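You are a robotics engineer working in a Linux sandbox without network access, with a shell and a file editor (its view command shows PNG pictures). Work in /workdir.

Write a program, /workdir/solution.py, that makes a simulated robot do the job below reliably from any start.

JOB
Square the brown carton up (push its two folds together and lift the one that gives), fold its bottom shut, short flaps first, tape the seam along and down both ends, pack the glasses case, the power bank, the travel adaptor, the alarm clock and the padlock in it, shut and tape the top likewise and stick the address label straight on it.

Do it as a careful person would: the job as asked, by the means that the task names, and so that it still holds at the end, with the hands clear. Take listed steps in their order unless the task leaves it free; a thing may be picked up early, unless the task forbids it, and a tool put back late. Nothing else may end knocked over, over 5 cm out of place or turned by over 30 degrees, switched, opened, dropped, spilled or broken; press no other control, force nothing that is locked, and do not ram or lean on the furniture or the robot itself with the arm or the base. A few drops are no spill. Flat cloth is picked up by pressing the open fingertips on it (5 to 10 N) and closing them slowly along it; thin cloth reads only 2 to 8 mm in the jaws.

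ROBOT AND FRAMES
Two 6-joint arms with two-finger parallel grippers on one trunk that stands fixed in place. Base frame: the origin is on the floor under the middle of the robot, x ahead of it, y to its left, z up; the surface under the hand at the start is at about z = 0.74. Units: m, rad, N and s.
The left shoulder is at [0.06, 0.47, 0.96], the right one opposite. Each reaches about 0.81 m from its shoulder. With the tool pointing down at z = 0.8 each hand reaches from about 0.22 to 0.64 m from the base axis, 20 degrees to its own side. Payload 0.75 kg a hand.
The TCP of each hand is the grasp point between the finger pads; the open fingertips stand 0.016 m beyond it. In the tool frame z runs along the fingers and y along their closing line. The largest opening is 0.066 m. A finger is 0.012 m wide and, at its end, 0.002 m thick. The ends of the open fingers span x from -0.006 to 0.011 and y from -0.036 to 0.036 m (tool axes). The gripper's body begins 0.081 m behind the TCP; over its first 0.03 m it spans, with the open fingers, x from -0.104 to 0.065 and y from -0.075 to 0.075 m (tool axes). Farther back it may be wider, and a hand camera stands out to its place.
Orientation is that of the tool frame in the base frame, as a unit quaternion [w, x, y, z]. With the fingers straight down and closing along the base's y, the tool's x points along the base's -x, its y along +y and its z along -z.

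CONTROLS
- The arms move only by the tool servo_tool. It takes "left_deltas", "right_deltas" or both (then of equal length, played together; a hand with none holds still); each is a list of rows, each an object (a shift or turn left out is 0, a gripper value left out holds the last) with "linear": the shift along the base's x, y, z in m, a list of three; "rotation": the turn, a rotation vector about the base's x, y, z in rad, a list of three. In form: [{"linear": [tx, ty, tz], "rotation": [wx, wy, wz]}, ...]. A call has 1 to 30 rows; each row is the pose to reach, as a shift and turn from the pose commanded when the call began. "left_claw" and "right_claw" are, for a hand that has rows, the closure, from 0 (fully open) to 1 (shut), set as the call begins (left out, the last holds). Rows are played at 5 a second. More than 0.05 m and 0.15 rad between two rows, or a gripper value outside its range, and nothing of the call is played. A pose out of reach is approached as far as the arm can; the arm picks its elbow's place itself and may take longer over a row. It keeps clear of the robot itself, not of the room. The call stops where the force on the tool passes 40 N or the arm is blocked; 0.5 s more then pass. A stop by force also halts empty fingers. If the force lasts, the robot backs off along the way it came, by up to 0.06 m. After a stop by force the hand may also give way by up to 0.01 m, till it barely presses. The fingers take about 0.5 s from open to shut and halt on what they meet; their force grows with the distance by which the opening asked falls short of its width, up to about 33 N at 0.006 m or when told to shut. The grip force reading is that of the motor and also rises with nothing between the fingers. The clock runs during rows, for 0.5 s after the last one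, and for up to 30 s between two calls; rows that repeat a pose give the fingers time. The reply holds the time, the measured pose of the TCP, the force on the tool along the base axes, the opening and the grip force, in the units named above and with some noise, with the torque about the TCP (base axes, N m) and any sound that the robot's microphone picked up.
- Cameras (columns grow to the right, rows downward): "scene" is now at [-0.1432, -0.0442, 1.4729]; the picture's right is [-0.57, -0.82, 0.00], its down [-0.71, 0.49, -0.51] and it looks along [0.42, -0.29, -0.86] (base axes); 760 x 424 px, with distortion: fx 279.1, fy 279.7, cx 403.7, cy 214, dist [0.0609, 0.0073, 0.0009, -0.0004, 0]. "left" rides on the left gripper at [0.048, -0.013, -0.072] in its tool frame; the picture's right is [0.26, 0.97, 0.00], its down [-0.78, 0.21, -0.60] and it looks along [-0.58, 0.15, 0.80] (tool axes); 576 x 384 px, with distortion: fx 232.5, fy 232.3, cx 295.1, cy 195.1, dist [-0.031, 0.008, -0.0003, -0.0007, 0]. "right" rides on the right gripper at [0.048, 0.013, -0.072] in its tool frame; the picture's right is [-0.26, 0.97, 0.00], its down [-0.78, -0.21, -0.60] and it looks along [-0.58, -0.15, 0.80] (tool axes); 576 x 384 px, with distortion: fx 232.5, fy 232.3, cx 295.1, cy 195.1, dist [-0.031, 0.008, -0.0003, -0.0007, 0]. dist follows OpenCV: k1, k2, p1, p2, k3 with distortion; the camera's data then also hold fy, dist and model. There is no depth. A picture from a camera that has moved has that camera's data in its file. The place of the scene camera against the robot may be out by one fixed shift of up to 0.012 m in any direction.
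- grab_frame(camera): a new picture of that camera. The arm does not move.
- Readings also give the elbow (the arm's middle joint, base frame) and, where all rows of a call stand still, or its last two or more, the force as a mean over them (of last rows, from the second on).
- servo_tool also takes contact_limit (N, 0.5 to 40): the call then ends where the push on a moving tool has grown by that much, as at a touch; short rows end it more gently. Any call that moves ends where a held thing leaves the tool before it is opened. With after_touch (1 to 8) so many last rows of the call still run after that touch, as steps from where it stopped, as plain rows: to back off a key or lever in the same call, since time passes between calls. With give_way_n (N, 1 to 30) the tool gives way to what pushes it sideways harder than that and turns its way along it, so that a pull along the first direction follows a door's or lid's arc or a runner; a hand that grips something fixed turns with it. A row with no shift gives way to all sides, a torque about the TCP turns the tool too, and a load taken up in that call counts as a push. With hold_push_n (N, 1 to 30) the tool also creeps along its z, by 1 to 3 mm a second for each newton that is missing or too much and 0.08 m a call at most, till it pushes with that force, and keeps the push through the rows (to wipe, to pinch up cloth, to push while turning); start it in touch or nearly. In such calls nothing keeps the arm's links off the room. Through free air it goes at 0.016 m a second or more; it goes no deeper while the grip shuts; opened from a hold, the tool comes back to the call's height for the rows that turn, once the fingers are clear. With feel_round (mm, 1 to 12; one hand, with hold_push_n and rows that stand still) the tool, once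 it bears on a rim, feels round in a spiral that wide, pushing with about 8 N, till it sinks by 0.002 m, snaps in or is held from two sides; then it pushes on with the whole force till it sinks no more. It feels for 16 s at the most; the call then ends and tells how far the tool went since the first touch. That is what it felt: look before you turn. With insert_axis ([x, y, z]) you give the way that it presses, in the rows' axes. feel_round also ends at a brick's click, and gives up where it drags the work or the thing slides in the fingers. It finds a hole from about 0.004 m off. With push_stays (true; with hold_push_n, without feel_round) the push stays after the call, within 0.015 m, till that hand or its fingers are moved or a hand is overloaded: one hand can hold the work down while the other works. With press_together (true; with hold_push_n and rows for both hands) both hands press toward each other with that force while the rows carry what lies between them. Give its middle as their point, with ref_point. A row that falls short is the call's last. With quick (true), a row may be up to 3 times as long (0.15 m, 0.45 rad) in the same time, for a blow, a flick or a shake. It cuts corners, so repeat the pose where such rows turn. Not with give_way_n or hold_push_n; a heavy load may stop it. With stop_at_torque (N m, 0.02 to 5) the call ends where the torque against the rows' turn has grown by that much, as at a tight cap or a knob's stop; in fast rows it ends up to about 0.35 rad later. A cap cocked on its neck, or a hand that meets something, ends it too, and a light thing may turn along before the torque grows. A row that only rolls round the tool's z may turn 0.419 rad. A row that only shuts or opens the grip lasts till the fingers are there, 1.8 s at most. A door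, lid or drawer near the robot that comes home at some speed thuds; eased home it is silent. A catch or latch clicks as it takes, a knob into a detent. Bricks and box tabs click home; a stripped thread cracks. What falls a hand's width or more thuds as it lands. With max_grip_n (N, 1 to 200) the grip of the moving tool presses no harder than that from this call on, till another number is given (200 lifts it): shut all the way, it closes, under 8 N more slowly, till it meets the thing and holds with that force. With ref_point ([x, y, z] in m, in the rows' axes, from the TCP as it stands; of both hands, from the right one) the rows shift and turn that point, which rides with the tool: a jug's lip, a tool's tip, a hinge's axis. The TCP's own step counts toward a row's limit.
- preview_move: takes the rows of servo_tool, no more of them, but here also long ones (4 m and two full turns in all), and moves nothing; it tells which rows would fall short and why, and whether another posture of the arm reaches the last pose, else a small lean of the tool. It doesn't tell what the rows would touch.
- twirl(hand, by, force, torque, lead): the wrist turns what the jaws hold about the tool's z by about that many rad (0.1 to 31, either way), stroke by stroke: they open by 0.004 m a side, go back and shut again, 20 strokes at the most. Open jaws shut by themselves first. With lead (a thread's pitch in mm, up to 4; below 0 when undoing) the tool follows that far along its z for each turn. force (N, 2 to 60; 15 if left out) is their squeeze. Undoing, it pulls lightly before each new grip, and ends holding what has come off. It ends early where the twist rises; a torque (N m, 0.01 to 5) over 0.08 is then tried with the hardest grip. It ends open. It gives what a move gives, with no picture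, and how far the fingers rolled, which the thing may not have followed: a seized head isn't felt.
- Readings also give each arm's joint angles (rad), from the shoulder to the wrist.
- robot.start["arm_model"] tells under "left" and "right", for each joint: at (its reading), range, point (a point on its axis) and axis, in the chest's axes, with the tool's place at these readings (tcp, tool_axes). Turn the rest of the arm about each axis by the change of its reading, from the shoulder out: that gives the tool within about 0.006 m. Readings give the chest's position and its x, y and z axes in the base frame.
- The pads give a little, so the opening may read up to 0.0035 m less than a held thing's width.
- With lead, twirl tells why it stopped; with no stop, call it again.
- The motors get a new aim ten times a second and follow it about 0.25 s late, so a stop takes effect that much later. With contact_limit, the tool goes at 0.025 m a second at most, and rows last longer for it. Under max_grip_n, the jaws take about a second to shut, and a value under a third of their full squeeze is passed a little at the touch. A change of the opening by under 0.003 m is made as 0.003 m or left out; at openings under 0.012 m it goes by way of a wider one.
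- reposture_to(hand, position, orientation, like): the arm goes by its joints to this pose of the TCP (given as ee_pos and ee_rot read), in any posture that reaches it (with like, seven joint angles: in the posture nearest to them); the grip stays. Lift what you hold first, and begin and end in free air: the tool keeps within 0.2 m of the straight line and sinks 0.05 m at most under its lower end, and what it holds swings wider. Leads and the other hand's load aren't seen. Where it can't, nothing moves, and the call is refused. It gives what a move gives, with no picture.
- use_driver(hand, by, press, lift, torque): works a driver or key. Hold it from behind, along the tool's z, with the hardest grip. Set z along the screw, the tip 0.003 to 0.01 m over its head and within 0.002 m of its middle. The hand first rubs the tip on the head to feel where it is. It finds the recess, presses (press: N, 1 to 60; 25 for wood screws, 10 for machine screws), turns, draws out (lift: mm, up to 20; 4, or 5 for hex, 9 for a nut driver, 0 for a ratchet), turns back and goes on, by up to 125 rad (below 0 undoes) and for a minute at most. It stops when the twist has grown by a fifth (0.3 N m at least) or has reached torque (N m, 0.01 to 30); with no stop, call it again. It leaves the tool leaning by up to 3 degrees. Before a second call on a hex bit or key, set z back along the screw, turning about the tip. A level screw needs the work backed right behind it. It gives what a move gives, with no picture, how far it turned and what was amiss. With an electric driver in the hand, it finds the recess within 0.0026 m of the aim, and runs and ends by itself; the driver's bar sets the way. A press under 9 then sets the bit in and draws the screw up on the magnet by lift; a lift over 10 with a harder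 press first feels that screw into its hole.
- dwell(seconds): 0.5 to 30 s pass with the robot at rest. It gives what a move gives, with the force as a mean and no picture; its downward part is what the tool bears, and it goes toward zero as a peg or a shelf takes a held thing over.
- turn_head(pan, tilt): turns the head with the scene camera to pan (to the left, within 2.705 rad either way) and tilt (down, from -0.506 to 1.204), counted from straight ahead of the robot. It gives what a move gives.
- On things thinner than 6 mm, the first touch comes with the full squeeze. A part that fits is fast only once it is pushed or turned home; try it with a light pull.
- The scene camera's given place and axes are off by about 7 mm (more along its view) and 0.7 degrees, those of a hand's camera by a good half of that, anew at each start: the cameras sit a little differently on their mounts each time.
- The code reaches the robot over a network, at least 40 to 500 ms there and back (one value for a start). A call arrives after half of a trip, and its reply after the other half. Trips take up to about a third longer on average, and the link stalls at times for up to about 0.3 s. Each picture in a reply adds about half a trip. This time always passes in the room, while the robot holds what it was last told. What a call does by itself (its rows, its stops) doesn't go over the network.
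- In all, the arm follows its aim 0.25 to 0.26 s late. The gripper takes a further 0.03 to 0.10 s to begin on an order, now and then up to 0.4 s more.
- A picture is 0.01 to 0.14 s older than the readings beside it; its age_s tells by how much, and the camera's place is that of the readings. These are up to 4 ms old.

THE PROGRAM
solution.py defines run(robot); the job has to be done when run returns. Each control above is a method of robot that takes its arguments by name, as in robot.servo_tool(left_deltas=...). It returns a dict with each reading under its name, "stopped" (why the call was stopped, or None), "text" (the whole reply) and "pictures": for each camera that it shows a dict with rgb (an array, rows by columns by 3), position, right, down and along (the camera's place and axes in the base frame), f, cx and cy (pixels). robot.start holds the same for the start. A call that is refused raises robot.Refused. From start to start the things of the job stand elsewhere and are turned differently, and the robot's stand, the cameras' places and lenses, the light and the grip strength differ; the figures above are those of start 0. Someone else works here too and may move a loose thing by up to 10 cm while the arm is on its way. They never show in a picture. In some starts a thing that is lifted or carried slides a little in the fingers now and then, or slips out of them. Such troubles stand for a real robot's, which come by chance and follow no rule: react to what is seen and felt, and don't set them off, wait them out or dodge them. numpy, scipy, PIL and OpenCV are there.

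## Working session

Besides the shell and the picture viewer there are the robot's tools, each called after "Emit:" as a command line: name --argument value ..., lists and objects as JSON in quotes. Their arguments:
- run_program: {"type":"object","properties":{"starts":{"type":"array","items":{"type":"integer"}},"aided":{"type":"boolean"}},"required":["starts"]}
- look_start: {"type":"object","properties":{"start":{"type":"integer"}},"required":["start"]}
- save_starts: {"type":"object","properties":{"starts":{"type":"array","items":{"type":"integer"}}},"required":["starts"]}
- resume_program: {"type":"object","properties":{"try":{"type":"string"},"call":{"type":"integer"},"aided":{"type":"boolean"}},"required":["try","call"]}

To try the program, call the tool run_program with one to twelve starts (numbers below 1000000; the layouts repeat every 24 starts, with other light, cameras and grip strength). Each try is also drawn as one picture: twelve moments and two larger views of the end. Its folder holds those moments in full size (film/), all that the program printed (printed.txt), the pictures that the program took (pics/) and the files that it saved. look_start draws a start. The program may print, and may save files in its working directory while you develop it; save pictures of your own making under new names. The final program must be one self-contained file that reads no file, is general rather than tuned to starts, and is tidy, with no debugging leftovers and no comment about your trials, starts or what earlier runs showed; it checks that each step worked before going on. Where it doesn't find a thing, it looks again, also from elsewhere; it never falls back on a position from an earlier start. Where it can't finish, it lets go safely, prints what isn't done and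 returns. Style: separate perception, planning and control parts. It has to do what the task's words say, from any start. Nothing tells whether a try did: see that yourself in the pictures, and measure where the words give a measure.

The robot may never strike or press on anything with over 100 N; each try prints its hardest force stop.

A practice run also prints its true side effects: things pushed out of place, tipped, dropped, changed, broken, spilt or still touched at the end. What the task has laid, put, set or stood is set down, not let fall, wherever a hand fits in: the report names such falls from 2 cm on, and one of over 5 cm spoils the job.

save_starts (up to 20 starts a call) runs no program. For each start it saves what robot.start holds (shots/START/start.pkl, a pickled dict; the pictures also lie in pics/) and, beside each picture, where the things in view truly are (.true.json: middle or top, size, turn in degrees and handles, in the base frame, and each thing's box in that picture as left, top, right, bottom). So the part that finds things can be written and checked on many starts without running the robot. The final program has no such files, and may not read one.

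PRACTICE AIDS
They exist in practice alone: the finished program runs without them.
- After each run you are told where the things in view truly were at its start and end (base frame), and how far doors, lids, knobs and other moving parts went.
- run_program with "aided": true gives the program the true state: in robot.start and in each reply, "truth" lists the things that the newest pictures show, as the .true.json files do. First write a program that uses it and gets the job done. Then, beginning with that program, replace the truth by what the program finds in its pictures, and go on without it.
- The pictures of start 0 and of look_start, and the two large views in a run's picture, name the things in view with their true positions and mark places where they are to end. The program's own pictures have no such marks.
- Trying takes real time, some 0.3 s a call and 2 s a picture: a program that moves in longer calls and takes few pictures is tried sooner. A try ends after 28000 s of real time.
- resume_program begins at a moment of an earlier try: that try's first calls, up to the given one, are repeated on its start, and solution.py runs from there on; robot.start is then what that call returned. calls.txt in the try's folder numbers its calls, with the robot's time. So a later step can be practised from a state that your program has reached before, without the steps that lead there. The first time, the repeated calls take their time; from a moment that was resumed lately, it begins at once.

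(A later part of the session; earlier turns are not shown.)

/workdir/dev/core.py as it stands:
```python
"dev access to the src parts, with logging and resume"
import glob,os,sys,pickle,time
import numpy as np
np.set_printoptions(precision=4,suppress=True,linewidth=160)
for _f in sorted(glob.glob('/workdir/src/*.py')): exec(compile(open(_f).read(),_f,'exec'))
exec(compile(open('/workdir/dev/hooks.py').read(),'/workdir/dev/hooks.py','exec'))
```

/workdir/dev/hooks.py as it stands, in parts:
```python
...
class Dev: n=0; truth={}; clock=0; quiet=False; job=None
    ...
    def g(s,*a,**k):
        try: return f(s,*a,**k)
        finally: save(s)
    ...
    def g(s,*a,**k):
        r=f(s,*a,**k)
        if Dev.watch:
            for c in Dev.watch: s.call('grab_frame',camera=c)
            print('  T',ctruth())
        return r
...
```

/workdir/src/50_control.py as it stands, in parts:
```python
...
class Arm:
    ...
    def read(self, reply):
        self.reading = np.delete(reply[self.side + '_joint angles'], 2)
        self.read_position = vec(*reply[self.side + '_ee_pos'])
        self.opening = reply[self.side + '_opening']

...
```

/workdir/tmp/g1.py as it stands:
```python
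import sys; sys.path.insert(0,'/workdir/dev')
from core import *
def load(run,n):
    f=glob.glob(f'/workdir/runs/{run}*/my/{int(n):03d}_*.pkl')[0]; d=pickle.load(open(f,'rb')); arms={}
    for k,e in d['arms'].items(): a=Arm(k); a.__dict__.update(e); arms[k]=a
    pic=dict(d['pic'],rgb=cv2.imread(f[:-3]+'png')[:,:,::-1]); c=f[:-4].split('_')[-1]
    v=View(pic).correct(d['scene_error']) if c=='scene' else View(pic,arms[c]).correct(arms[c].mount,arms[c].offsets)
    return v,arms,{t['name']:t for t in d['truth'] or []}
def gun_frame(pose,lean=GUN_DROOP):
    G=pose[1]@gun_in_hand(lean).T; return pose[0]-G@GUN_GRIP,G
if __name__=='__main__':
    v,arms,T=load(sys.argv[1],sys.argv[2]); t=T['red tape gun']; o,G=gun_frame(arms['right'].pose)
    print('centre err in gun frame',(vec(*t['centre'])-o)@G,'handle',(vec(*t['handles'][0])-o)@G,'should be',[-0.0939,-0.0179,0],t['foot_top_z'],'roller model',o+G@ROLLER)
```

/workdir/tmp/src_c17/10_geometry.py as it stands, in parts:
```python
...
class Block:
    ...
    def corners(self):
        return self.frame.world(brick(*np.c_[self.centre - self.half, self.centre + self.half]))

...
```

```bash
cd /workdir && sed -n '/^FIT 238/,/^STUCK 0.14 -0.025/p' runs/120_start11/log.txt | grep -v "heard: rip" | cut -c1-110 | awk '/ l p=/{l=$0; sub(/.*l p=/,"",l); sub(/re=.*f=/,"f=",l); sub(/op=.*/,"",l); next} / r p=/{r=$0; sub(/re=.*f=/,"f=",r); sub(/op=.*/,"",r); sub(/ t=[0-9]*/,"",r); print r," L",l; next} {print}' | tail -42 | sed 's/  */ /g'; cat src/68_packing.py
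```

```text
[246] r p=[ 0.596 -0.539 0.82 ] e=[ 0 -1 -2] f=[ 13 0 -14] L 
[247] r p=[ 0.547 -0.678 0.912] e=[122 2 -33] f=[ 2 -1 -12] L 
[248] r p=[ 0.45 -0.726 0.957] e=[ 25 -46 12] f=[-7 2 -8] L 
[249] r p=[ 0.424 -0.679 0.946] e=[-1 1 1] f=[-11 7 -6] L 
[250] r p=[ 0.426 -0.681 0.946] e=[ 1 -1 1] f=[ 4 -3 0] L 
[251] r p=[ 0.426 -0.681 0.945] e=[ 1 -1 0] f=[-2 1 -3] L 
[252] r p=[ 0.514 -0.409 1.149] e=[ 3 -1 -3] f=[14 0 0] L 
[253] r p=[ 0.512 -0.409 1.115] e=[0 0 3] f=[13 -3 7] L 
[255] r p=[ 0.511 -0.409 1.142] e=[0 0 0] f=[-12 2 -11] L 
SIGHT (0.4369, -0.2416, 34.5) [4. 2.] 1
[256] r p=[ 0.55 -0.388 1.153] e=[-1 0 0] f=[-14 1 -14] L [ 0.409 -0.186 0.952] e=[2 0 4] f=[-2 4 21] 
[257] r p=[ 0.606 -0.473 1.103] e=[-2 -1 1] f=[-20 6 -12] L [ 0.409 -0.186 0.952] e=[2 0 4] f=[-2 4 20] 
[258] r p=[ 0.624 -0.495 1.001] e=[-1 1 2] f=[-18 6 -5] L [ 0.409 -0.186 0.952] e=[2 0 4] f=[-2 3 21] 
[259] r p=[ 0.617 -0.486 0.997] e=[ 0 -2 -2] f=[25 -9 -5] L [ 0.409 -0.186 0.952] e=[2 0 4] f=[-1 3 20] 
[260] r p=[ 0.613 -0.486 0.998] e=[-1 -6 -1] f=[ 25 -14 -5] L [ 0.408 -0.186 0.953] e=[2 0 4] f=[-4 6 23] 
[261] r p=[ 0.61 -0.478 1.029] e=[-1 -2 -4] f=[ 6 -5 -12] L [ 0.408 -0.187 0.953] e=[2 0 5] f=[-4 6 21] 
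[262] r p=[ 0.607 -0.469 1.054] e=[ 1 0 -1] f=[25 -7 -1] L [ 0.409 -0.186 0.952] e=[2 0 4] f=[-3 5 22] 
[263] r p=[ 0.586 -0.436 1.106] e=[ 2 1 -2] f=[21 -6 2] L [ 0.409 -0.187 0.952] e=[2 0 4] f=[-3 5 21] 
[264] r p=[ 0.54 -0.37 1.133] e=[ 1 1 -1] f=[18 1 4] L [ 0.409 -0.187 0.952] e=[2 0 4] f=[-3 4 21] 
[265] r p=[ 0.532 -0.361 1.128] e=[-1 2 1] f=[13 0 7] L [ 0.409 -0.186 0.952] e=[2 0 4] f=[-2 3 21] 
[266] r p=[ 0.51 -0.329 1.132] e=[-1 1 1] f=[10 1 8] L [ 0.409 -0.186 0.952] e=[2 0 4] f=[-3 4 21] 
[267] r p=[ 0.493 -0.303 1.133] e=[0 1 2] f=[11 3 7] L [ 0.409 -0.186 0.952] e=[2 0 4] f=[-3 4 21] 
[268] r p=[ 0.478 -0.283 1.133] e=[0 0 1] f=[11 4 7] L [ 0.409 -0.186 0.952] e=[2 0 4] f=[-2 4 20] 
[269] r p=[ 0.464 -0.261 1.133] e=[0 1 2] f=[6 2 2] L [ 0.409 -0.186 0.952] e=[2 0 4] f=[-2 3 21] 
[270] r p=[ 0.45 -0.241 1.133] e=[0 0 2] f=[8 4 3] L [ 0.409 -0.186 0.952] e=[2 0 4] f=[-3 4 20] 
[271] r p=[ 0.434 -0.219 1.133] e=[-1 2 2] f=[5 2 6] L [ 0.409 -0.186 0.952] e=[2 0 4] f=[-2 4 20] 
[276] r p=[ 0.42 -0.197 1.133] e=[0 0 2] f=[-4 -7 -3] L [ 0.448 -0.085 0.951] e=[4 1 5] f=[ 3 -3 18] 
[277] r p=[ 0.402 -0.17 1.132] e=[0 1 2] f=[-5 -8 -3] L [ 0.448 -0.085 0.951] e=[4 1 5] f=[ 2 -2 18] 
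[278] r p=[ 0.379 -0.139 1.13 ] e=[0 0 2] f=[-2 -9 -3] L [ 0.448 -0.085 0.951] e=[4 1 5] f=[ 1 -3 18] 
[279] r p=[ 0.356 -0.106 1.124] e=[-1 0 2] f=[ -4 -10 -4] L [ 0.448 -0.085 0.952] e=[4 1 5] f=[ 1 -2 18] 
[280] r p=[ 0.336 -0.076 1.117] e=[-2 2 1] f=[ -2 -11 -4] L [ 0.448 -0.084 0.951] e=[4 1 5] f=[ 2 -3 19] 
[281] r p=[ 0.314 -0.046 1.107] e=[-1 0 0] f=[ -2 -14 -10] L [ 0.448 -0.084 0.951] e=[4 1 5] f=[ 3 -3 19] 
[282] r p=[0.283 0. 1.077] e=[-1 0 1] f=[ -1 -18 -8] L [ 0.448 -0.084 0.951] e=[4 1 5] f=[ 3 -3 20] 
[283] r p=[0.279 0.009 1.042] e=[1 0 1] f=[ 0 -2 -1] L [ 0.448 -0.084 0.951] e=[4 1 5] f=[ 2 -3 19] 
[284] r p=[ 0.29 -0.003 1.038] e=[ 7 -5 -3] f=[ 0 23 -6] L [ 0.45 -0.083 0.951] e=[6 3 5] f=[ 3 -3 19] 
[285] r p=[ 0.294 -0.007 1.038] e=[ 12 -10 -3] f=[ 0 9 -8] L [ 0.45 -0.083 0.951] e=[6 3 5] f=[ 7 -8 19] 
[286] r p=[0.285 0.009 1.042] e=[-4 2 2] f=[ 0 -10 -3] L [ 0.45 -0.082 0.951] e=[6 3 4] f=[-4 4 19] 
[287] r p=[ 0.302 -0.003 1.042] e=[14 -9 2] f=[-1 -1 -4] L [ 0.45 -0.082 0.951] e=[6 3 4] f=[ 2 -3 20] 
STUCK 0.14 -0.006 x4 
[288] r p=[ 0.3 -0.004 1.026] e=[ 12 -10 4] f=[0 2 0] L [ 0.45 -0.082 0.951] e=[6 3 4] f=[ 0 -2 19] 
[289] r p=[ 0.3 -0.004 1.025] e=[ 11 -10 4] f=[-2 2 0] L [ 0.45 -0.082 0.951] e=[6 3 4] f=[ 2 -2 19] 
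STUCK 0.14 -0.025 x2 NO
# ======================================================================== the job: turning the carton over, packing

class Packing(Taping):
    """Turns the carton onto its taped bottom and puts the items in."""

    def __init__(self, robot):
        super().__init__(robot)
        self.packed = set()
        self.on_the_way = set()        # what was carried toward the carton, but left the fingers too soon

    def find_turned(self):
        """How far the carton has been turned over. Its outline is the same every way up, so the tape has to tell."""
        self.withdraw()
        self.find_standing(HIGH_TOP, SHUT)
        view = self.bench.look()
        for angle in (0, 90):
            if sum(shows_tape(view, self.carton, HIGH_TOP, number, angle) for number in range(2, 14)) > 4:
                return angle
        return 180

    def turn_over(self):
        """Squeeze the carton between the open hands and turn it onto its bottom."""
        for _ in range(5):
            angle = self.find_turned()
            if angle == 180:
                return
            if angle == 0:
                self.bring('turn over', HIGH_TOP, SHUT)
            steps = TURNING_OVER if angle == 0 else ((90, 0.84), (90, 0.88)) + TURNING_OVER[5:]
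            if not self.tumble(self.carton.moved(w=-0.05 * sin(angle)), self.plan['pack'][1], steps, turning_over,
                             lambda angle: HALF_SHUT_HULL @ turn(Y, angle), 11):
                self.shift(self.plan['turn over'][1], partial(beside_standing, HIGH_TOP))
        raise Trouble('the carton does not turn over')

    def stow(self, name):
        """Put an item into the carton, if the right hand can take it where it lies; whether it could."""
        rig, bench, way = self.rig, self.bench, self.carton.poses(stowing(name))
        rating, hold = max((rate_hold_here('right', name, hold, bench.places[name], bench.blocks(*ITEMS),
                                           bench.loose_blocks(name)), hold) for hold in holds(name, True))
        if rating <= 0 or self.misses[name] > 1:
            return False
        self.withdraw('left')
        self.take('right', name, hold)
        self.on_the_way.add(name)
        rig.travel('right', way[0], way[1:])
        rig.move(0.1, right=way[1:3])
        rig.move(0.04, right=way[3])
        self.release('right')
        self.packed.add(name)
        self.on_the_way.remove(name)
        rig.move(0.1, right=way[2::-1])
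        return True

    def hand_across(self, name, by_stages=True):
        return self.carry(name, 4.0 * self.for_packing(name, SPOTS, self.carton), by_stages)

    def find_outside(self):
        """The items that lie outside the carton."""
        if self.on_the_way:
            view = self.look_closer('right', self.carton.at(0, 0, FLOOR), Z, (0.3, 0.4), 15)
            for name in self.on_the_way:
                if shows_inside(view, name, self.carton) and (self.misses[name] or not self.shows_outside(name)):
                    self.packed.add(name)
            self.on_the_way -= self.packed
        waiting = [name for name in ITEMS if name not in self.packed]
        self.relocate(*waiting)
        return waiting

    def shows_outside(self, name):
        frame = self.bench.find(name, self.bench.look())
        return frame and self.rig.blocks['carton'].distance(frame.at(0, 0, LOW_TOP)) > 0

    def pack_next(self):
        """Bring on the first item that waits or, if that has no way, another; whether one was waiting."""
        self.bring('pack', LOW_TOP, OPEN)
        waiting = self.find_outside()
        if waiting and not (self.stow(waiting[0]) or self.hand_across(waiting[0], False) or any(map(self.stow, waiting[1:]))
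                            or any(map(self.hand_across, self.easiest_first(waiting)))):
            raise Trouble('there is no way to pack the ' + ', '.join(waiting))
        return bool(waiting)

    def pack(self):
        self.repeat(self.pack_next)
```

```bash
cd /workdir && cat > tmp/m6.py <<'E'
import re,glob,sys
for f in sorted(sum((glob.glob(f'/workdir/runs/{r}_*/log.txt') for r in sys.argv[1:]),[])):
    L=open(f).read().split('\n'); out=[]
    for i,l in enumerate(L):
        if l.startswith('SIGHT'):
            a=[float(x) for x in re.findall(r'-?[\d.]+',l)[:3]]
            k=next((k for k in range(i,len(L)) if L[k].startswith(('FIT','SIGHT')) and k>i),None)
            if not k or L[k][0]!='F': continue
            b=[float(x) for x in re.findall(r'-?[\d.]+',L[k])[1:4]]
            st=' '.join(x[6:] for x in L[i:k] if x.startswith('STUCK'))
            out.append(f"yaw{a[2]:.0f} d=({(b[0]-a[0])*1000:.0f},{(b[1]-a[1])*1000:.0f},{b[2]-a[2]:.1f}) {st}")
    print(f.split('/')[-2],' | '.join(out))
E
python3 tmp/m6.py 115 118 120 | cut -c1-260
cat > tmp/m7.py <<'E'
import re,glob,sys,numpy as np
# how well the carton followed each squeeze
for f in sorted(sum((glob.glob(f'/workdir/runs/{r}_*/log.txt') for r in sys.argv[1:]),[])):
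    L=open(f).read().split('\n'); out=[]; last=None; step=0; i0=0
    for i,l in enumerate(L):
        if l.startswith('STEP'): step=int(l.split()[1])
        if l.startswith('FIT'):
            b=np.array([float(x) for x in re.findall(r'-?[\d.]+',l)[1:4]])
            seg=L[i0:i]; both=[(x,y) for x,y in zip(seg,seg[1:]) if ' l p=' in x and ' r p=' in y and x.split()[0]==y.split()[0]]
            if last is not None and step>=11 and len(both) in(12,) and not any(x.startswith('SIGHT') for x in seg):
                P=lambda s:np.array([float(x) for x in re.findall(r'-?[\d.]+',s.split('p=')[1])[:2]])
                m=[(P(x)+P(y))/2 for x,y in both]; d=m[-2]-m[1]; c,s=np.cos(np.radians(b[2])),np.sin(np.radians(b[2])); R=np.array([[c,s],[-s,c]])
                out.append(f"s{step} hands {(R@d*1000).round()} box {(R@(b-last)[:2]*1000).round()} dyaw {b[2]-last[2]:.0f}")
            last=b; i0=i
    print(f.split('/')[-2],' | '.join(out))
E
python3 tmp/m7.py 118 120 | cut -c1-260
```

```text
115_start1 yaw30 d=(7,3,0.8) 
115_start2 yaw30 d=(-7,7,5.2) -0.14 -0.03 x4  -0.14 -0.005 x2 NO -0.097 0.012 x6  -0.011 0.012 x2  0.011 0.012 x2  0.115 0.012 x10 NO 0.14 -0.006 x4 
115_start3 yaw29 d=(5,-2,0.5) -0.097 0.012 x10 NO 0.115 0.012 x10 NO 0.14 -0.006 x2  0.14 -0.025 x2 
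115_start4 yaw29 d=(3,-1,0.0) -0.14 -0.03 x4  0.115 0.012 x10 NO 0.14 -0.025 x2  | yaw22 d=(2,-2,-0.3) -0.14 -0.03 x4  -0.097 0.012 x10 NO 0.115 0.012 x10 NO 0.14 -0.025 x2 
115_start5 yaw30 d=(6,-3,0.3) -0.14 -0.03 x4  -0.097 0.012 x6  0.115 0.012 x10 NO 0.14 -0.006 x4  0.14 -0.025 x2 
115_start6 yaw29 d=(5,-3,0.9)  | yaw23 d=(2,-3,0.2) 0.14 -0.025 x2 NO
115_start7 yaw30 d=(5,-3,0.6) 0.054 0.012 x2  0.115 0.012 x10 NO | yaw22 d=(2,-3,0.8) 
115_start8 
118_start1 yaw30 d=(5,-4,0.6) -0.097 0.012 x10 NO 0.115 0.012 x6 NO 0.14 -0.006 x2  | yaw30 d=(3,-3,0.1) 
118_start12 yaw30 d=(4,-2,-0.3) -0.097 0.012 x10 NO 0.14 -0.025 x2  | yaw23 d=(1,-3,0.3) -0.14 -0.005 x2 NO -0.097 0.012 x10 NO
118_start16 yaw30 d=(4,-2,0.0) 0.14 -0.025 x2  | yaw23 d=(2,-2,-0.3) 0.032 0.012 x2  0.054 0.012 x6 NO
118_start18 yaw30 d=(6,-2,0.3) -0.14 -0.03 x4  -0.097 0.012 x6  -0.075 0.012 x6  -0.011 0.012 x4  0.115 0.012 x6 NO 0.14 -0.006 x2  0.14 -0.025 x2 
118_start2 yaw30 d=(4,-3,0.1)  | yaw20 d=(1,-4,0.9) -0.14 -0.03 x4  -0.097 0.012 x10 NO 0.032 0.012 x2  0.054 0.012 x2  0.075 0.012 x4 
118_start8 yaw30 d=(5,-2,-0.1) 0.115 0.012 x6 NO
120_start0 yaw30 d=(5,-3,0.3) 0.115 0.012 x6 NO | yaw20 d=(2,-3,-0.3) -0.097 0.012 x10 NO -0.011 0.012 x2  0.115 0.012 x6 NO
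120_start11 yaw34 d=(30,-3,9.3) 0.14 -0.006 x4  0.14 -0.025 x2 NO
120_start13 
120_start23 yaw30 d=(4,-3,0.2)  | yaw23 d=(2,-3,-0.3) 
120_start27 yaw29 d=(6,-3,0.7) -0.097 0.012 x10 NO 0.097 0.012 x4  | yaw22 d=(1,-3,0.3) -0.097 0.012 x10 NO 0.115 0.012 x6 NO
118_start1 
118_start12 
118_start16 
118_start18 
118_start2 
118_start8 
120_start0 
120_start11 
120_start13 
120_start23 
120_start27 
```

```bash
cd /workdir && cat > tmp/m8.py <<'E'
import sys; sys.path.insert(0,'/workdir/tmp')
from g1 import *
for d in sorted(glob.glob('runs/11[0-8]*')+glob.glob('runs/10*')+glob.glob('runs/120*')):
    last=None; out=[]
    for f in sorted(glob.glob(d+'/my/*.pkl')):
        dd=pickle.load(open(f,'rb')); t={t['name']:t for t in dd['truth'] or []}.get('red tape gun'); e=dd['arms']['right']
        if not t or e.get('taken'): continue
        c=vec(*t['centre'])
        if last is not None and norm(c-last)>0.03: out.append(f"{os.path.basename(f)[:-4]} {t['centre']} h {t['handles'][0]} yaw {t['yaw']} tilt {t.get('tilt')} {t.get('foot_top_z')}")
        last=c
    if out: print(d[5:],'; '.join(out))
E
python3 tmp/m8.py | cut -c1-330; python3 - <<'E'
import pickle,sys
sys.path.insert(0,'/workdir/dev')
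from core import *
L=pickle.load(open('/workdir/tmp/layouts.pk','rb'))
for n in range(24): g=L[n]['gun']; c=L[n]['card']; print(n,'(%.2f,%.2f,%d)'%tuple(g.numbers),'card',c.corners.min(0)[:2].round(2),c.corners.max(0)[1].round(2),'tab',L[n]['table'][[0,2]].round(2),end='; ' if n%2==0 else '\n')
E
```

```text
111_start14 578_scene [0.542, -0.601, 0.769] h [0.447, -0.604, 0.769] yaw -8.0 tilt 0 [0.74, 0.798]
112_start16 374_right [0.675, -0.626, 0.769] h [0.58, -0.635, 0.769] yaw -5.0 tilt 0 [0.74, 0.798]
115_start1 364_right [0.693, -0.617, 0.786] h [0.658, -0.534, 0.758] yaw -67.0 tilt 90 [0.706, 0.865]
118_start18 321_right [0.529, -0.599, 0.769] h [0.434, -0.593, 0.769] yaw -14.0 tilt 0 [0.74, 0.798]; 404_right [0.614, -0.665, 0.769] h [0.519, -0.674, 0.769] yaw -5.0 tilt 0 [0.74, 0.798]
0 (0.52,-0.76,18) card [ 0.69 -0.75] -0.3 tab [ 0.2  -1.08]; 1 (0.50,-0.80,11) card [ 0.71 -0.71] -0.23 tab [ 0.2 -1.1]
2 (0.56,-0.77,20) card [ 0.82 -0.56] -0.09 tab [ 0.3  -1.11]; 3 (0.51,-0.75,6) card [ 0.8  -0.61] -0.12 tab [ 0.3  -1.09]
4 (0.45,-0.76,-20) card [ 0.62 -0.61] -0.15 tab [ 0.25 -1.04]; 5 (0.49,-0.76,21) card [ 0.68 -0.62] -0.14 tab [ 0.2  -1.09]
6 (0.51,-0.65,-19) card [ 0.66 -0.49] -0.02 tab [ 0.25 -0.95]; 7 (0.58,-0.71,-21) card [ 0.8  -0.47] -0.0 tab [ 0.3 -1. ]
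8 (0.55,-0.65,14) card [ 0.7  -0.57] -0.07 tab [ 0.25 -0.95]; 9 (0.55,-0.69,-19) card [ 0.79 -0.48] -0.01 tab [ 0.3 -1. ]
10 (0.54,-0.68,5) card [ 0.85 -0.56] -0.09 tab [ 0.3  -1.01]; 11 (0.66,-0.55,-18) card [ 0.75 -0.36] 0.13 tab [ 0.35 -0.85]
12 (0.59,-0.75,5) card [ 0.71 -0.52] -0.19 tab [ 0.3  -1.07]; 13 (0.57,-0.73,-14) card [ 0.77 -0.56] -0.07 tab [ 0.25 -1.04]
14 (0.52,-0.59,4) card [ 0.83 -0.22] -0.0 tab [ 0.3  -0.86]; 15 (0.48,-0.73,3) card [ 0.8  -0.62] -0.15 tab [ 0.25 -1.05]
16 (0.50,-0.63,-3) card [ 0.83 -0.5 ] -0.01 tab [ 0.3  -1.01]; 17 (0.50,-0.65,3) card [ 0.82 -0.32] -0.08 tab [ 0.3  -0.98]
18 (0.61,-0.63,-6) card [ 0.76 -0.41] 0.06 tab [ 0.3  -0.97]; 19 (0.43,-0.68,0) card [ 0.71 -0.43] -0.01 tab [ 0.25 -1.01]
20 (0.51,-0.65,-8) card [ 0.68 -0.51] -0.03 tab [ 0.3  -0.99]; 21 (0.47,-0.72,4) card [ 0.77 -0.6 ] -0.14 tab [ 0.25 -1.04]
22 (0.54,-0.74,4) card [ 0.71 -0.53] -0.09 tab [ 0.25 -1.03]; 23 (0.51,-0.75,23) card [ 0.72 -0.6 ] -0.22 tab [ 0.25 -1.04]
```

```bash
cd /workdir; wc -l src/*.py; ls dev; ls runs | tail -5
```

```text
    29 src/00_head.py
   138 src/10_geometry.py
   141 src/20_arm.py
    98 src/25_things.py
   278 src/30_camera.py
    61 src/32_calibration.py
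   188 src/34_finding.py
   113 src/40_route.py
   231 src/42_motions.py
   233 src/44_sites.py
   155 src/46_moving_items.py
   229 src/50_control.py
   120 src/55_bench.py
   261 src/60_job.py
   149 src/62_erecting.py
   141 src/64_shutting.py
   152 src/66_taping.py
    85 src/68_packing.py
    63 src/70_labelling.py
    31 src/90_run.py
  2896 total
__pycache__
build
calib0.py
calib1.py
calib2.py
calib3.py
core.py
data.py
dry
ed.py
ev
exp_flap1.py
exp_flap2.py
exp_flap3.py
exp_flap4.py
exp_sq.py
exp_stand.py
exp_stand2.py
exp_stand3.py
exp_stand4.py
fake.py
fing.py
gun.py
hooks.py
lay.py
layouts.py
lib.py
log
mv.py
ov.py
pack.py
res
steps.py
sum
tsum
view.py
120_start0
120_start11
120_start13
120_start23
120_start27
```

```bash
cd /workdir; cat src/46_moving_items.py src/50_control.py
```

```text
# ======================================================================== planning: moving items about

SPOTS = np.array(list(product(np.arange(0.24, 0.63, 0.02), np.arange(-0.98, 0.46, 0.02), range(0, 360, 30))))
Carry = namedtuple('Carry', 'merit side hold spot')


def holds(name, for_packing=False):
    """The ways to hold an item, as (yaw, pitch, lean, offset from its middle), the plainest first."""
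    oblong = ITEMS[name].length > 1.5 * ITEMS[name].width
    yaws = (0, 180) if oblong or name == 'padlock' else (0, 90, 180, 270)
    if for_packing:
        return [(yaw, 90, 0, 0) for yaw in yaws if name != 'padlock' or yaw == 180]
    offsets = (0, 0.3 * ITEMS[name].length, -0.3 * ITEMS[name].length) if oblong else (0,)
    leans = (0, -12, 12, -22, 22) if ITEMS[name].height > 0.03 else (0, -12, 12)
    return sorted(product(yaws, (90, 75, 60, 45, 105, 120), leans, offsets), key=awkwardness)


def plain_holds(name):
    return [hold for hold in holds(name) if hold[1] in (90, 60) and not any(hold[2:])]


def awkwardness(hold):
    return abs(hold[1] - 90) / 200 + (hold[2] / 25) ** 2 + abs(hold[3]) * 10


def holding_stage(side, name, hold):
    block = item_block(name, BASE)
    body = slab(*np.c_[block.centre - block.half, block.centre + block.half][:2], TABLE_Z + 0.01, 0.05)
    return Stage([(side, [grasping(*hold, 0.07), grasping(*hold)])], body, body[:, :2])


def rate_holds(side, name, options, spots, table, blocks):
    """For each spot, the rating of the best of these holds."""
    return np.max([holding_stage(side, name, hold).rate(spots, table, blocks, 0) for hold in options], 0)


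def rate_hold_here(side, name, hold, frame, fixed, loose):
    """How well an item can be taken where it lies; the fingers may brush the loose things beside it."""
    p, R = stacked(frame.poses([grasping(*hold, 0.07), grasping(*hold, 0.03), grasping(*hold)]))
    room, path = best_postures(side, p, R)
    brush = clearance(side, path, hand_balls(ITEMS[name].width + 0.01), loose + fixed).min()
    return min(room / 0.15, clearance(side, path, hand_balls(), fixed).min() / 0.005, 1) + min(brush, 0.003) / 0.015 - 0.2


def ease_of_taking(name, frame, fixed, loose):
    """How easily either hand can take an item where it lies; below 0 it hardly can."""
    return max(rate_hold_here(side, name, hold, frame, fixed, loose) - awkwardness(hold) for side in SIDES for hold in holds(name))


def out_of_the_way(name, spots, swept):
    """Which spots keep an item clear of the balls that the work sweeps through."""
    item = ITEMS[name]
    low = swept[swept[:, 2] - swept[:, 3] < TABLE_Z + item.height + 0.015]
    body = holding_stage('left', name, holds(name)[0]).body
    points = np.c_[spots[:, :2], np.zeros(len(spots))][:, None] + body @ about(2, rad(spots[:, 2])).swapaxes(1, 2)
    touched = [KDTree(low[low[:, 3] == radius, :2]).query(points[..., :2], distance_upper_bound=radius + 0.015)[0] < np.inf
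               for radius in np.unique(low[:, 3])]
    return ~np.any(touched, (0, 2))


def plan_carry(name, frame, worth, table, fixed, loose):
    """The best way to bring an item to one of SPOTS, whose worth is given for each hand; None if there is none."""
    best = Carry(0, None, None, None)
    for side, values in worth.items():
        spots, values = SPOTS[values > 0], values[values > 0]
        here = [(rate_hold_here(side, name, hold, frame, fixed, loose), hold) for hold in holds(name)]
        here = sorted((entry for entry in here if entry[0] > -0.3), key=lambda entry: awkwardness(entry[1]) - entry[0])
        for rating, hold in here[:10] if len(spots) else ():
            there = holding_stage(side, name, hold).rate(spots, table, fixed + loose, 0.3)
            way = norm(spots[:, :2] - frame.numbers[:2], axis=1) + np.abs(wrap(spots[:, 2] - frame.yaw)) / 1000
            merit = np.where(there > 0.3, values + rating + np.minimum(there, 1) - awkwardness(hold) - way, 0)
            if merit.max() > best.merit:
                best = Carry(merit.max(), side, hold, Frame(*spots[merit.argmax()]))
    return best if best.side else None


def plan_move(name, frame, wanted, usable, table, fixed, loose, by_stages):
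    """A carry to a usable spot that is wanted or, by stages, to one from which the other hand can go on; or None."""
    carry = plan_carry(name, frame, dict.fromkeys(SIDES, wanted * usable), table, fixed, loose)
    if carry or not by_stages:
        return carry
    worth = {side: 3.0 * usable * (rate_holds(other, name, plain_holds(name), SPOTS, table, fixed + loose) > 0.7)
             for side, other in (SIDES, SIDES[::-1])}
    return plan_carry(name, frame, worth, table, fixed, loose)


def plan_push(name, frame, table, fixed, loose, least):
    """A hand, and its way to push an item to where the ease of taking it is more than `least`; or None."""
    options, body = [], holding_stage('left', name, holds(name)[0]).body
    for way, distance in product((X, -X, Y, -Y), (0.04, 0.07, 0.11)):
        points = frame.world(body + np.linspace(0, distance, 6)[:, None, None] * way)
        gaps = np.min([block.distance(points).min(1) for block in fixed + loose], 0)
        if gaps.min() < min(gaps[0], 0.008) - 0.004 or on_table(table, points).min() < 0.02:
            continue
        ease = ease_of_taking(name, frame.moved(*distance * way[:2]), fixed, loose)
        hands = product(SIDES, (90, 70, 58, 48, 38), (0, -25, 25), (0.018, 0.026, 0.035)) if ease > least else ()
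        for side, pitch, swing, gap in hands:
            head = heading(frame.origin - SHOULDER[side]) + swing - frame.yaw
            start, end = (behind_item(name, way, head, pitch, g) for g in (gap, 0.005 - distance))
            poses = frame.poses([shifted(start, 0.04 * Z), start, end])
            room, path = best_postures(side, *stacked(filled_in(poses)))
            free = min(clearance(side, path, hand_balls(0), fixed + loose).min(),
                       clearance(side, path[:3], hand_balls(0), [item_block(name, frame)]).min())
            if room > -0.1 and free > 0.003:
                options.append((ease - distance + 4 * min(room, 0.05) + 30 * min(free, 0.012), side, poses))
    return max(options, key=lambda option: option[0])[1:] if options else None


def plan_swing(now, goal, gap):
    """Two postures between which the upright right hand turns the gun to a goal's heading, just over the table."""
    _, R = stacked([forward('right', now), goal])
    across = R[..., 1] * (1, 1, 0) / norm(R[:, :2, 1], axis=1, keepdims=True)
    if across[0] @ across[1] > cos(50):
        return []
    points = level_grid((0.3, 0.53), (-0.88, -0.5), (TABLE_Z + 0.205), 0.025).reshape(-1, 1, 3)
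    pairs = inverse('right', points, np.stack([np.cross(Z, across), across, [-Z, -Z]], -1))
    ends = np.where(pairs[..., 0, 4:5] > 0, pairs[..., 0, :], pairs[..., 1, :])
    free = gap(np.linspace(ends[:, 0], ends[:, 1], 15)).min(0)
    merit = np.minimum(np.minimum(joint_room(ends) / 0.1, free / 0.02), 1) - norm(points[:, 0, :2] - (0.42, -0.68), axis=1)
    return ends[merit.argmax()] if merit.max() > 0 else []


# ======================================================================== planning: where to look from

JOINT_WEIGHTS = vec(1, 2, 2, 1, 1, 0.4)


def viewing_postures(view, target, facing, distances, blocks, slant=57):
    """Postures in which the hand camera that took this view sees a point of a surface that faces this way."""
    p0, R0 = forward(view.side, view.reading)
    eye, ray = R0.T @ (view.told[0] - p0), R0.T @ view.told[1] @ unit(vec(0, -0.15, 1))
    limits = np.c_[(-180, 5, -180, distances[0]), (180, 100, 180, distances[1])]
    head, pitch, roll, distance = np.random.default_rng(1).uniform(*limits.T, (6000, 4)).T
    R = about(2, rad(head)) @ about(1, rad(90 + pitch)) @ about(2, rad(roll))
    p = target - (R @ ray) * distance[:, None] - R @ eye
    keep = (p[:, 2] > 0.89) & (p[:, 2] < 1.1) & (p[:, 0] > 0.25) & (R @ ray @ facing < -cos(slant))
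    q = inverse(view.side, p[keep], R[keep]).reshape(-1, 6)
    q = q[(slack(q[:, None]) > 0.2) & (clearance(view.side, q, hand_balls(), blocks) > 0.04)]
    if not len(q):
        raise Trouble(f'the {view.side} camera gets no good view')
    return q[np.argsort(norm((q - view.reading) * JOINT_WEIGHTS, axis=1))]


def calibration_postures(view, target, blocks, count=7):
    """A tour of postures, as different as may be, from which a hand camera sees a point on the table."""
    q = viewing_postures(view, target, Z, (0.2, 0.42), blocks)
    chosen = [0]
    while len(chosen) < count:
        chosen.append(norm((q[:, None] - q[chosen]) * JOINT_WEIGHTS, axis=-1).min(1).argmax())
    tour = [view.reading]
    while chosen:
        tour.append(q[chosen.pop(np.abs(q[chosen] - tour[-1]).sum(1).argmin())])
    return tour[1:]


# ======================================================================== control

ROW_TIME = 0.2
FORCE_STEP = 2.5                       # most that a push changes from row to row
AWAY = vec(-0.9, -0.8, 2.15, 0, 1.45, 0)


class Stopped(Trouble):
    """A move ended early: the arm met something, or what it held left the fingers."""


class FellShort(Stopped):
    """An arm did not get to a pose from the posture that it was in."""


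class Arm:
    """One arm's state. Poses and postures here are true ones, not readings."""

    def __init__(self, side):
        self.side = side
        self.offsets = np.zeros(6)     # true joint angles minus their readings
        self.mount = np.zeros(6)       # turn and shift of the hand camera on its mount
        self.push, self.pushing = ZERO, ZERO       # the force wanted, and how far it is built up
        self.push_point = FINGERTIP
        self.load = None               # mass, and its place in the tool frame
        self.held = np.zeros((0, 4))   # balls that fill what the hand holds
        self.taken = None              # the name of that thing, its frame on the table and the pose of the grasp
        self.direction = np.zeros(6)   # the way that each joint last moved

    def read(self, reply):
        self.reading = np.delete(reply[self.side + '_joint angles'], 2)
        self.read_position = vec(*reply[self.side + '_ee_pos'])
        self.opening = reply[self.side + '_opening']

    @property
    def pose(self):
        p, R = forward(self.side, self.reading + self.offsets)
        return p + self.read_position - forward(self.side, self.reading)[0], R

    @property
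    def aim(self):
        return forward(self.side, self.posture)

    @property
    def balls(self):
        return np.r_[hand_balls(self.opening), self.held]

    def command_for(self, q):
        """The joint command at which the soft joints settle on q, with the load and the push."""
        weight = own_weight(self.side, q)
        p, R = forward(self.side, q)
        loads = [(p + R @ self.push_point, self.pushing, 6)]
        if self.load:
            loads.append((p + R @ self.load[1], 9.81 * self.load[0] * Z, 6))
        friction = 0.00085 * vec(2, 5 + 1.3 * abs(weight[1]), 3 + 1.3 * abs(weight[2]), 3, 3, 3)
        return q - self.offsets - SAG * weight + GIVE * joint_torques(self.side, q, loads) + friction * self.direction

    def step_to(self, q):
        """Advance by one row; gives the posture to command."""
        self.direction = np.clip(self.direction + (q - self.posture) / 0.003, -1, 1)
        change = self.push - self.pushing
        self.pushing = self.pushing + change * min(1, FORCE_STEP / (norm(change) + 1e-9))
        self.posture = q
        return self.command_for(q)

    def recalibrate(self, offsets, mount):
        self.posture = self.posture + offsets - self.offsets
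        self.offsets, self.mount = offsets, mount

    def empty(self):
        self.held, self.taken, self.load, self.push_point = self.held[:0], None, None, FINGERTIP

    def settle(self):
        """Take the present place for the aim, as after a stop."""
        self.push, self.pushing, self.direction = ZERO, ZERO, np.zeros(6)
        self.posture = self.reading + self.offsets
        self.commanded = self.command_for(self.posture)


class Rig:
    """Moves the two arms and takes pictures."""

    def __init__(self, robot):
        self.robot = robot
        self.arms = {side: Arm(side) for side in SIDES}
        self.left, self.right = self.arms['left'], self.arms['right']
        self.blocks = {'table': Block(BASE, (0, 2), (-2, 2), (0, TABLE_Z))}
        self.scene_error = np.zeros(6)
        self.sounds = []
        for arm in self.arms.values():
            arm.read(robot.start)
            arm.settle()

    def call(self, control, **arguments):
        try:
            reply = getattr(self.robot, control)(**arguments)
        except self.robot.Refused as refusal:
            raise Trouble(f'{control} was refused: {refusal}') from refusal
        if 'left_ee_pos' in reply:
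            for arm in self.arms.values():
                arm.read(reply)
        for line in reply['text'].splitlines():
            if line.startswith('heard:'):
                self.sounds += line[len('heard:'):].replace(',', ' ').split()
        return reply

    def heard(self, sound):
        """How often this was heard since the last time of asking for it."""
        count = self.sounds.count(sound)
        self.sounds = [other for other in self.sounds if other != sound]
        return count

    def look(self, camera='scene'):
        picture = self.call('grab_frame', camera=camera)['pictures'][camera]
        if camera == 'scene':
            return View(picture).correct(self.scene_error)
        arm = self.arms[camera]
        return View(picture, arm).correct(arm.mount, arm.offsets)

    def wait(self, seconds):
        self.call('dwell', seconds=seconds)

    def reposture(self, side, q):
        """Go by the joints; this also makes the commanded pose known exactly."""
        arm = self.arms[side]
        p, R = forward(side, arm.command_for(q))
        x, y, z, w = Rotation.from_matrix(R).as_quat()
        reply = self.call('reposture_to', hand=side, position=p.tolist(), orientation=[w, x, y, z],
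                          like=np.insert(arm.command_for(q), 2, 0).tolist())
        arm.posture, arm.commanded = q, arm.command_for(q)
        if reply['stopped']:
            arm.settle()
            raise Stopped(reply['stopped'])

    def play(self, paths, claws=None, **options):
        """Play one posture a row for each side in paths, and more rows while a push builds up."""
        arms = [self.arms[side] for side in paths]
        ramp = max(norm(arm.push - arm.pushing) for arm in arms) / FORCE_STEP
        rows = [np.array([arm.commanded for arm in arms])]
        for i in range(max(int(np.ceil(ramp - 1e-6)), *map(len, paths.values()))):
            row = np.array([arm.step_to(path[min(i, len(path) - 1)]) for arm, path in zip(arms, paths.values())])
            length = max(separation(forward(side, a), forward(side, b), 0.045, 0.135) for side, a, b in zip(paths, rows[-1], row))
            rows += list(np.linspace(rows[-1], row, int(max(length, np.abs(row - rows[-1]).max() / 0.25)) + 2)[1:])
        for first in range(1, len(rows), 30):
            arguments = {side + '_claw': float(closure) for side, closure in (claws or {}).items()}
            for arm, postures in zip(arms, np.swapaxes(rows[first:first + 30], 0, 1)):
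                p0, R0 = forward(arm.side, arm.commanded)
                arguments[arm.side + '_deltas'] = [{'linear': (p - p0).tolist(), 'rotation': rotvec_of(R @ R0.T).tolist()}
                                                   for p, R in zip(*forward(arm.side, postures))]
                arm.commanded = postures[-1]
            reply = self.call('servo_tool', **arguments, **options)
            if reply['stopped'] or 'out of reach' in reply['text']:
                for arm in arms:
                    arm.settle()
                raise Stopped(reply['stopped']) if reply['stopped'] else FellShort('an arm fell short')

    def move(self, speed=0.15, turn_speed=0.55, claws=None, contact_limit=None, **goals):
        """Straight moves of one hand or both together, each through a pose or a list of poses."""
        ways = {side: [self.arms[side].aim] + (goal if isinstance(goal, list) else [goal])
                for side, goal in goals.items()}
        legs = max(map(len, ways.values())) - 1
        ways = {side: way + way[-1:] * (legs + 1 - len(way)) for side, way in ways.items()}
        times = np.cumsum([0] + [1e-4 + max(separation(*way[i:i + 2], speed, turn_speed) for way in ways.values())
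                                 for i in range(legs)])
        rows = np.linspace(0, times[-1], int(times[-1] / ROW_TIME) + 2)[1:]
        progress = np.minimum(np.interp(rows, times, np.arange(legs + 1)), legs - 1e-9)
        paths = {}
        for side, way in ways.items():
            poses = [between(way[int(s)], way[int(s) + 1], [s % 1])[0] for s in progress]
            start = self.arms[side].posture
            path = steadied(np.r_[[start], follow(inverse(side, *stacked(poses)), start)])
            if joint_room(path[1:]) < -0.4 or largest_step(path) > 2:
                raise Trouble(f'the {side} arm cannot follow a move')
            paths[side] = path[1:]
        self.play(paths, claws, **({'contact_limit': contact_limit} if contact_limit else {}))

    def hold(self, rows=1, claws=None, sides=SIDES, **options):
        """Stand still for some rows, while a push changes or the jaws move."""
        self.play({side: [self.arms[side].posture] * rows for side in sides}, claws, **options)

    def grip(self, side, closure, rows=4, **options):
        self.hold(rows, {side: closure}, [side], **options)

    def press(self, rows=1, claws=None, **pushes):
        """Stand still while the hands come to push with these forces."""
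        for side, push in pushes.items():
            self.arms[side].push = push
        self.hold(rows, claws, list(pushes))

    def back_off(self, side):
        """Draw the fingers back and up, as far as the arm and the robot's body allow."""
        arm = self.arms[side]
        p, R = arm.aim
        for way in (0.04 * Z - 0.04 * R[:, 2], 0.02 * Z - 0.03 * R[:, 2], 0.04 * Z):
            path = follow(inverse(side, *stacked(filled_in([(p, R), (p + way, R)], 0.01))), arm.posture)
            gaps = clearance(side, path, arm.balls, ROBOT_BODY)
            if slack(path) > -0.1 and gaps.min() > min(0, gaps[0] - 0.001):
                return self.move(0.08, **{side: (p + way, R)})

    def gap(self, side):
        """A function from postures to their clearance in the room as it is now."""
        other = self.arms[SIDES[side == 'left']]
        blocks = ROBOT_BODY + list(self.blocks.values())
        balls = arm_balls(other.side, other.posture, other.balls)
        return lambda q: clearance(side, q, self.arms[side].balls, blocks, balls)

    def travel(self, side, goal, then=(), claw=None, margin=0.025):
        """Go round everything to a posture, or to a pose in the posture that suits the poses after it."""
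        arm = self.arms[side]
        if isinstance(goal, tuple):
            room, path = best_postures(side, *stacked(filled_in([goal, *then])), arm.posture)
            if room < -0.15:
                raise Trouble(f'the {side} arm does not reach')
            goal = path[0]
        blocks = ROBOT_BODY + [block for name, block in self.blocks.items() if name != 'carton']
        if clearance(side, goal, arm.balls, blocks) < -0.008:
            raise Trouble(f'there is no room for the {side} hand')
        for _ in range(3):
            route = plan_route(side, arm.posture, goal, self.gap(side), margin)
            with suppress(FellShort):
                self.play({side: paced(side, route, 0.6 if arm.load else 1)}, None if claw is None else {side: claw})
                if np.abs(arm.reading + arm.offsets - goal).max() < 0.4:
                    return
                arm.settle()
            if separation(arm.pose, forward(side, goal), 0.05, 0.3) < 1:
                break
        self.reposture(side, goal)
```

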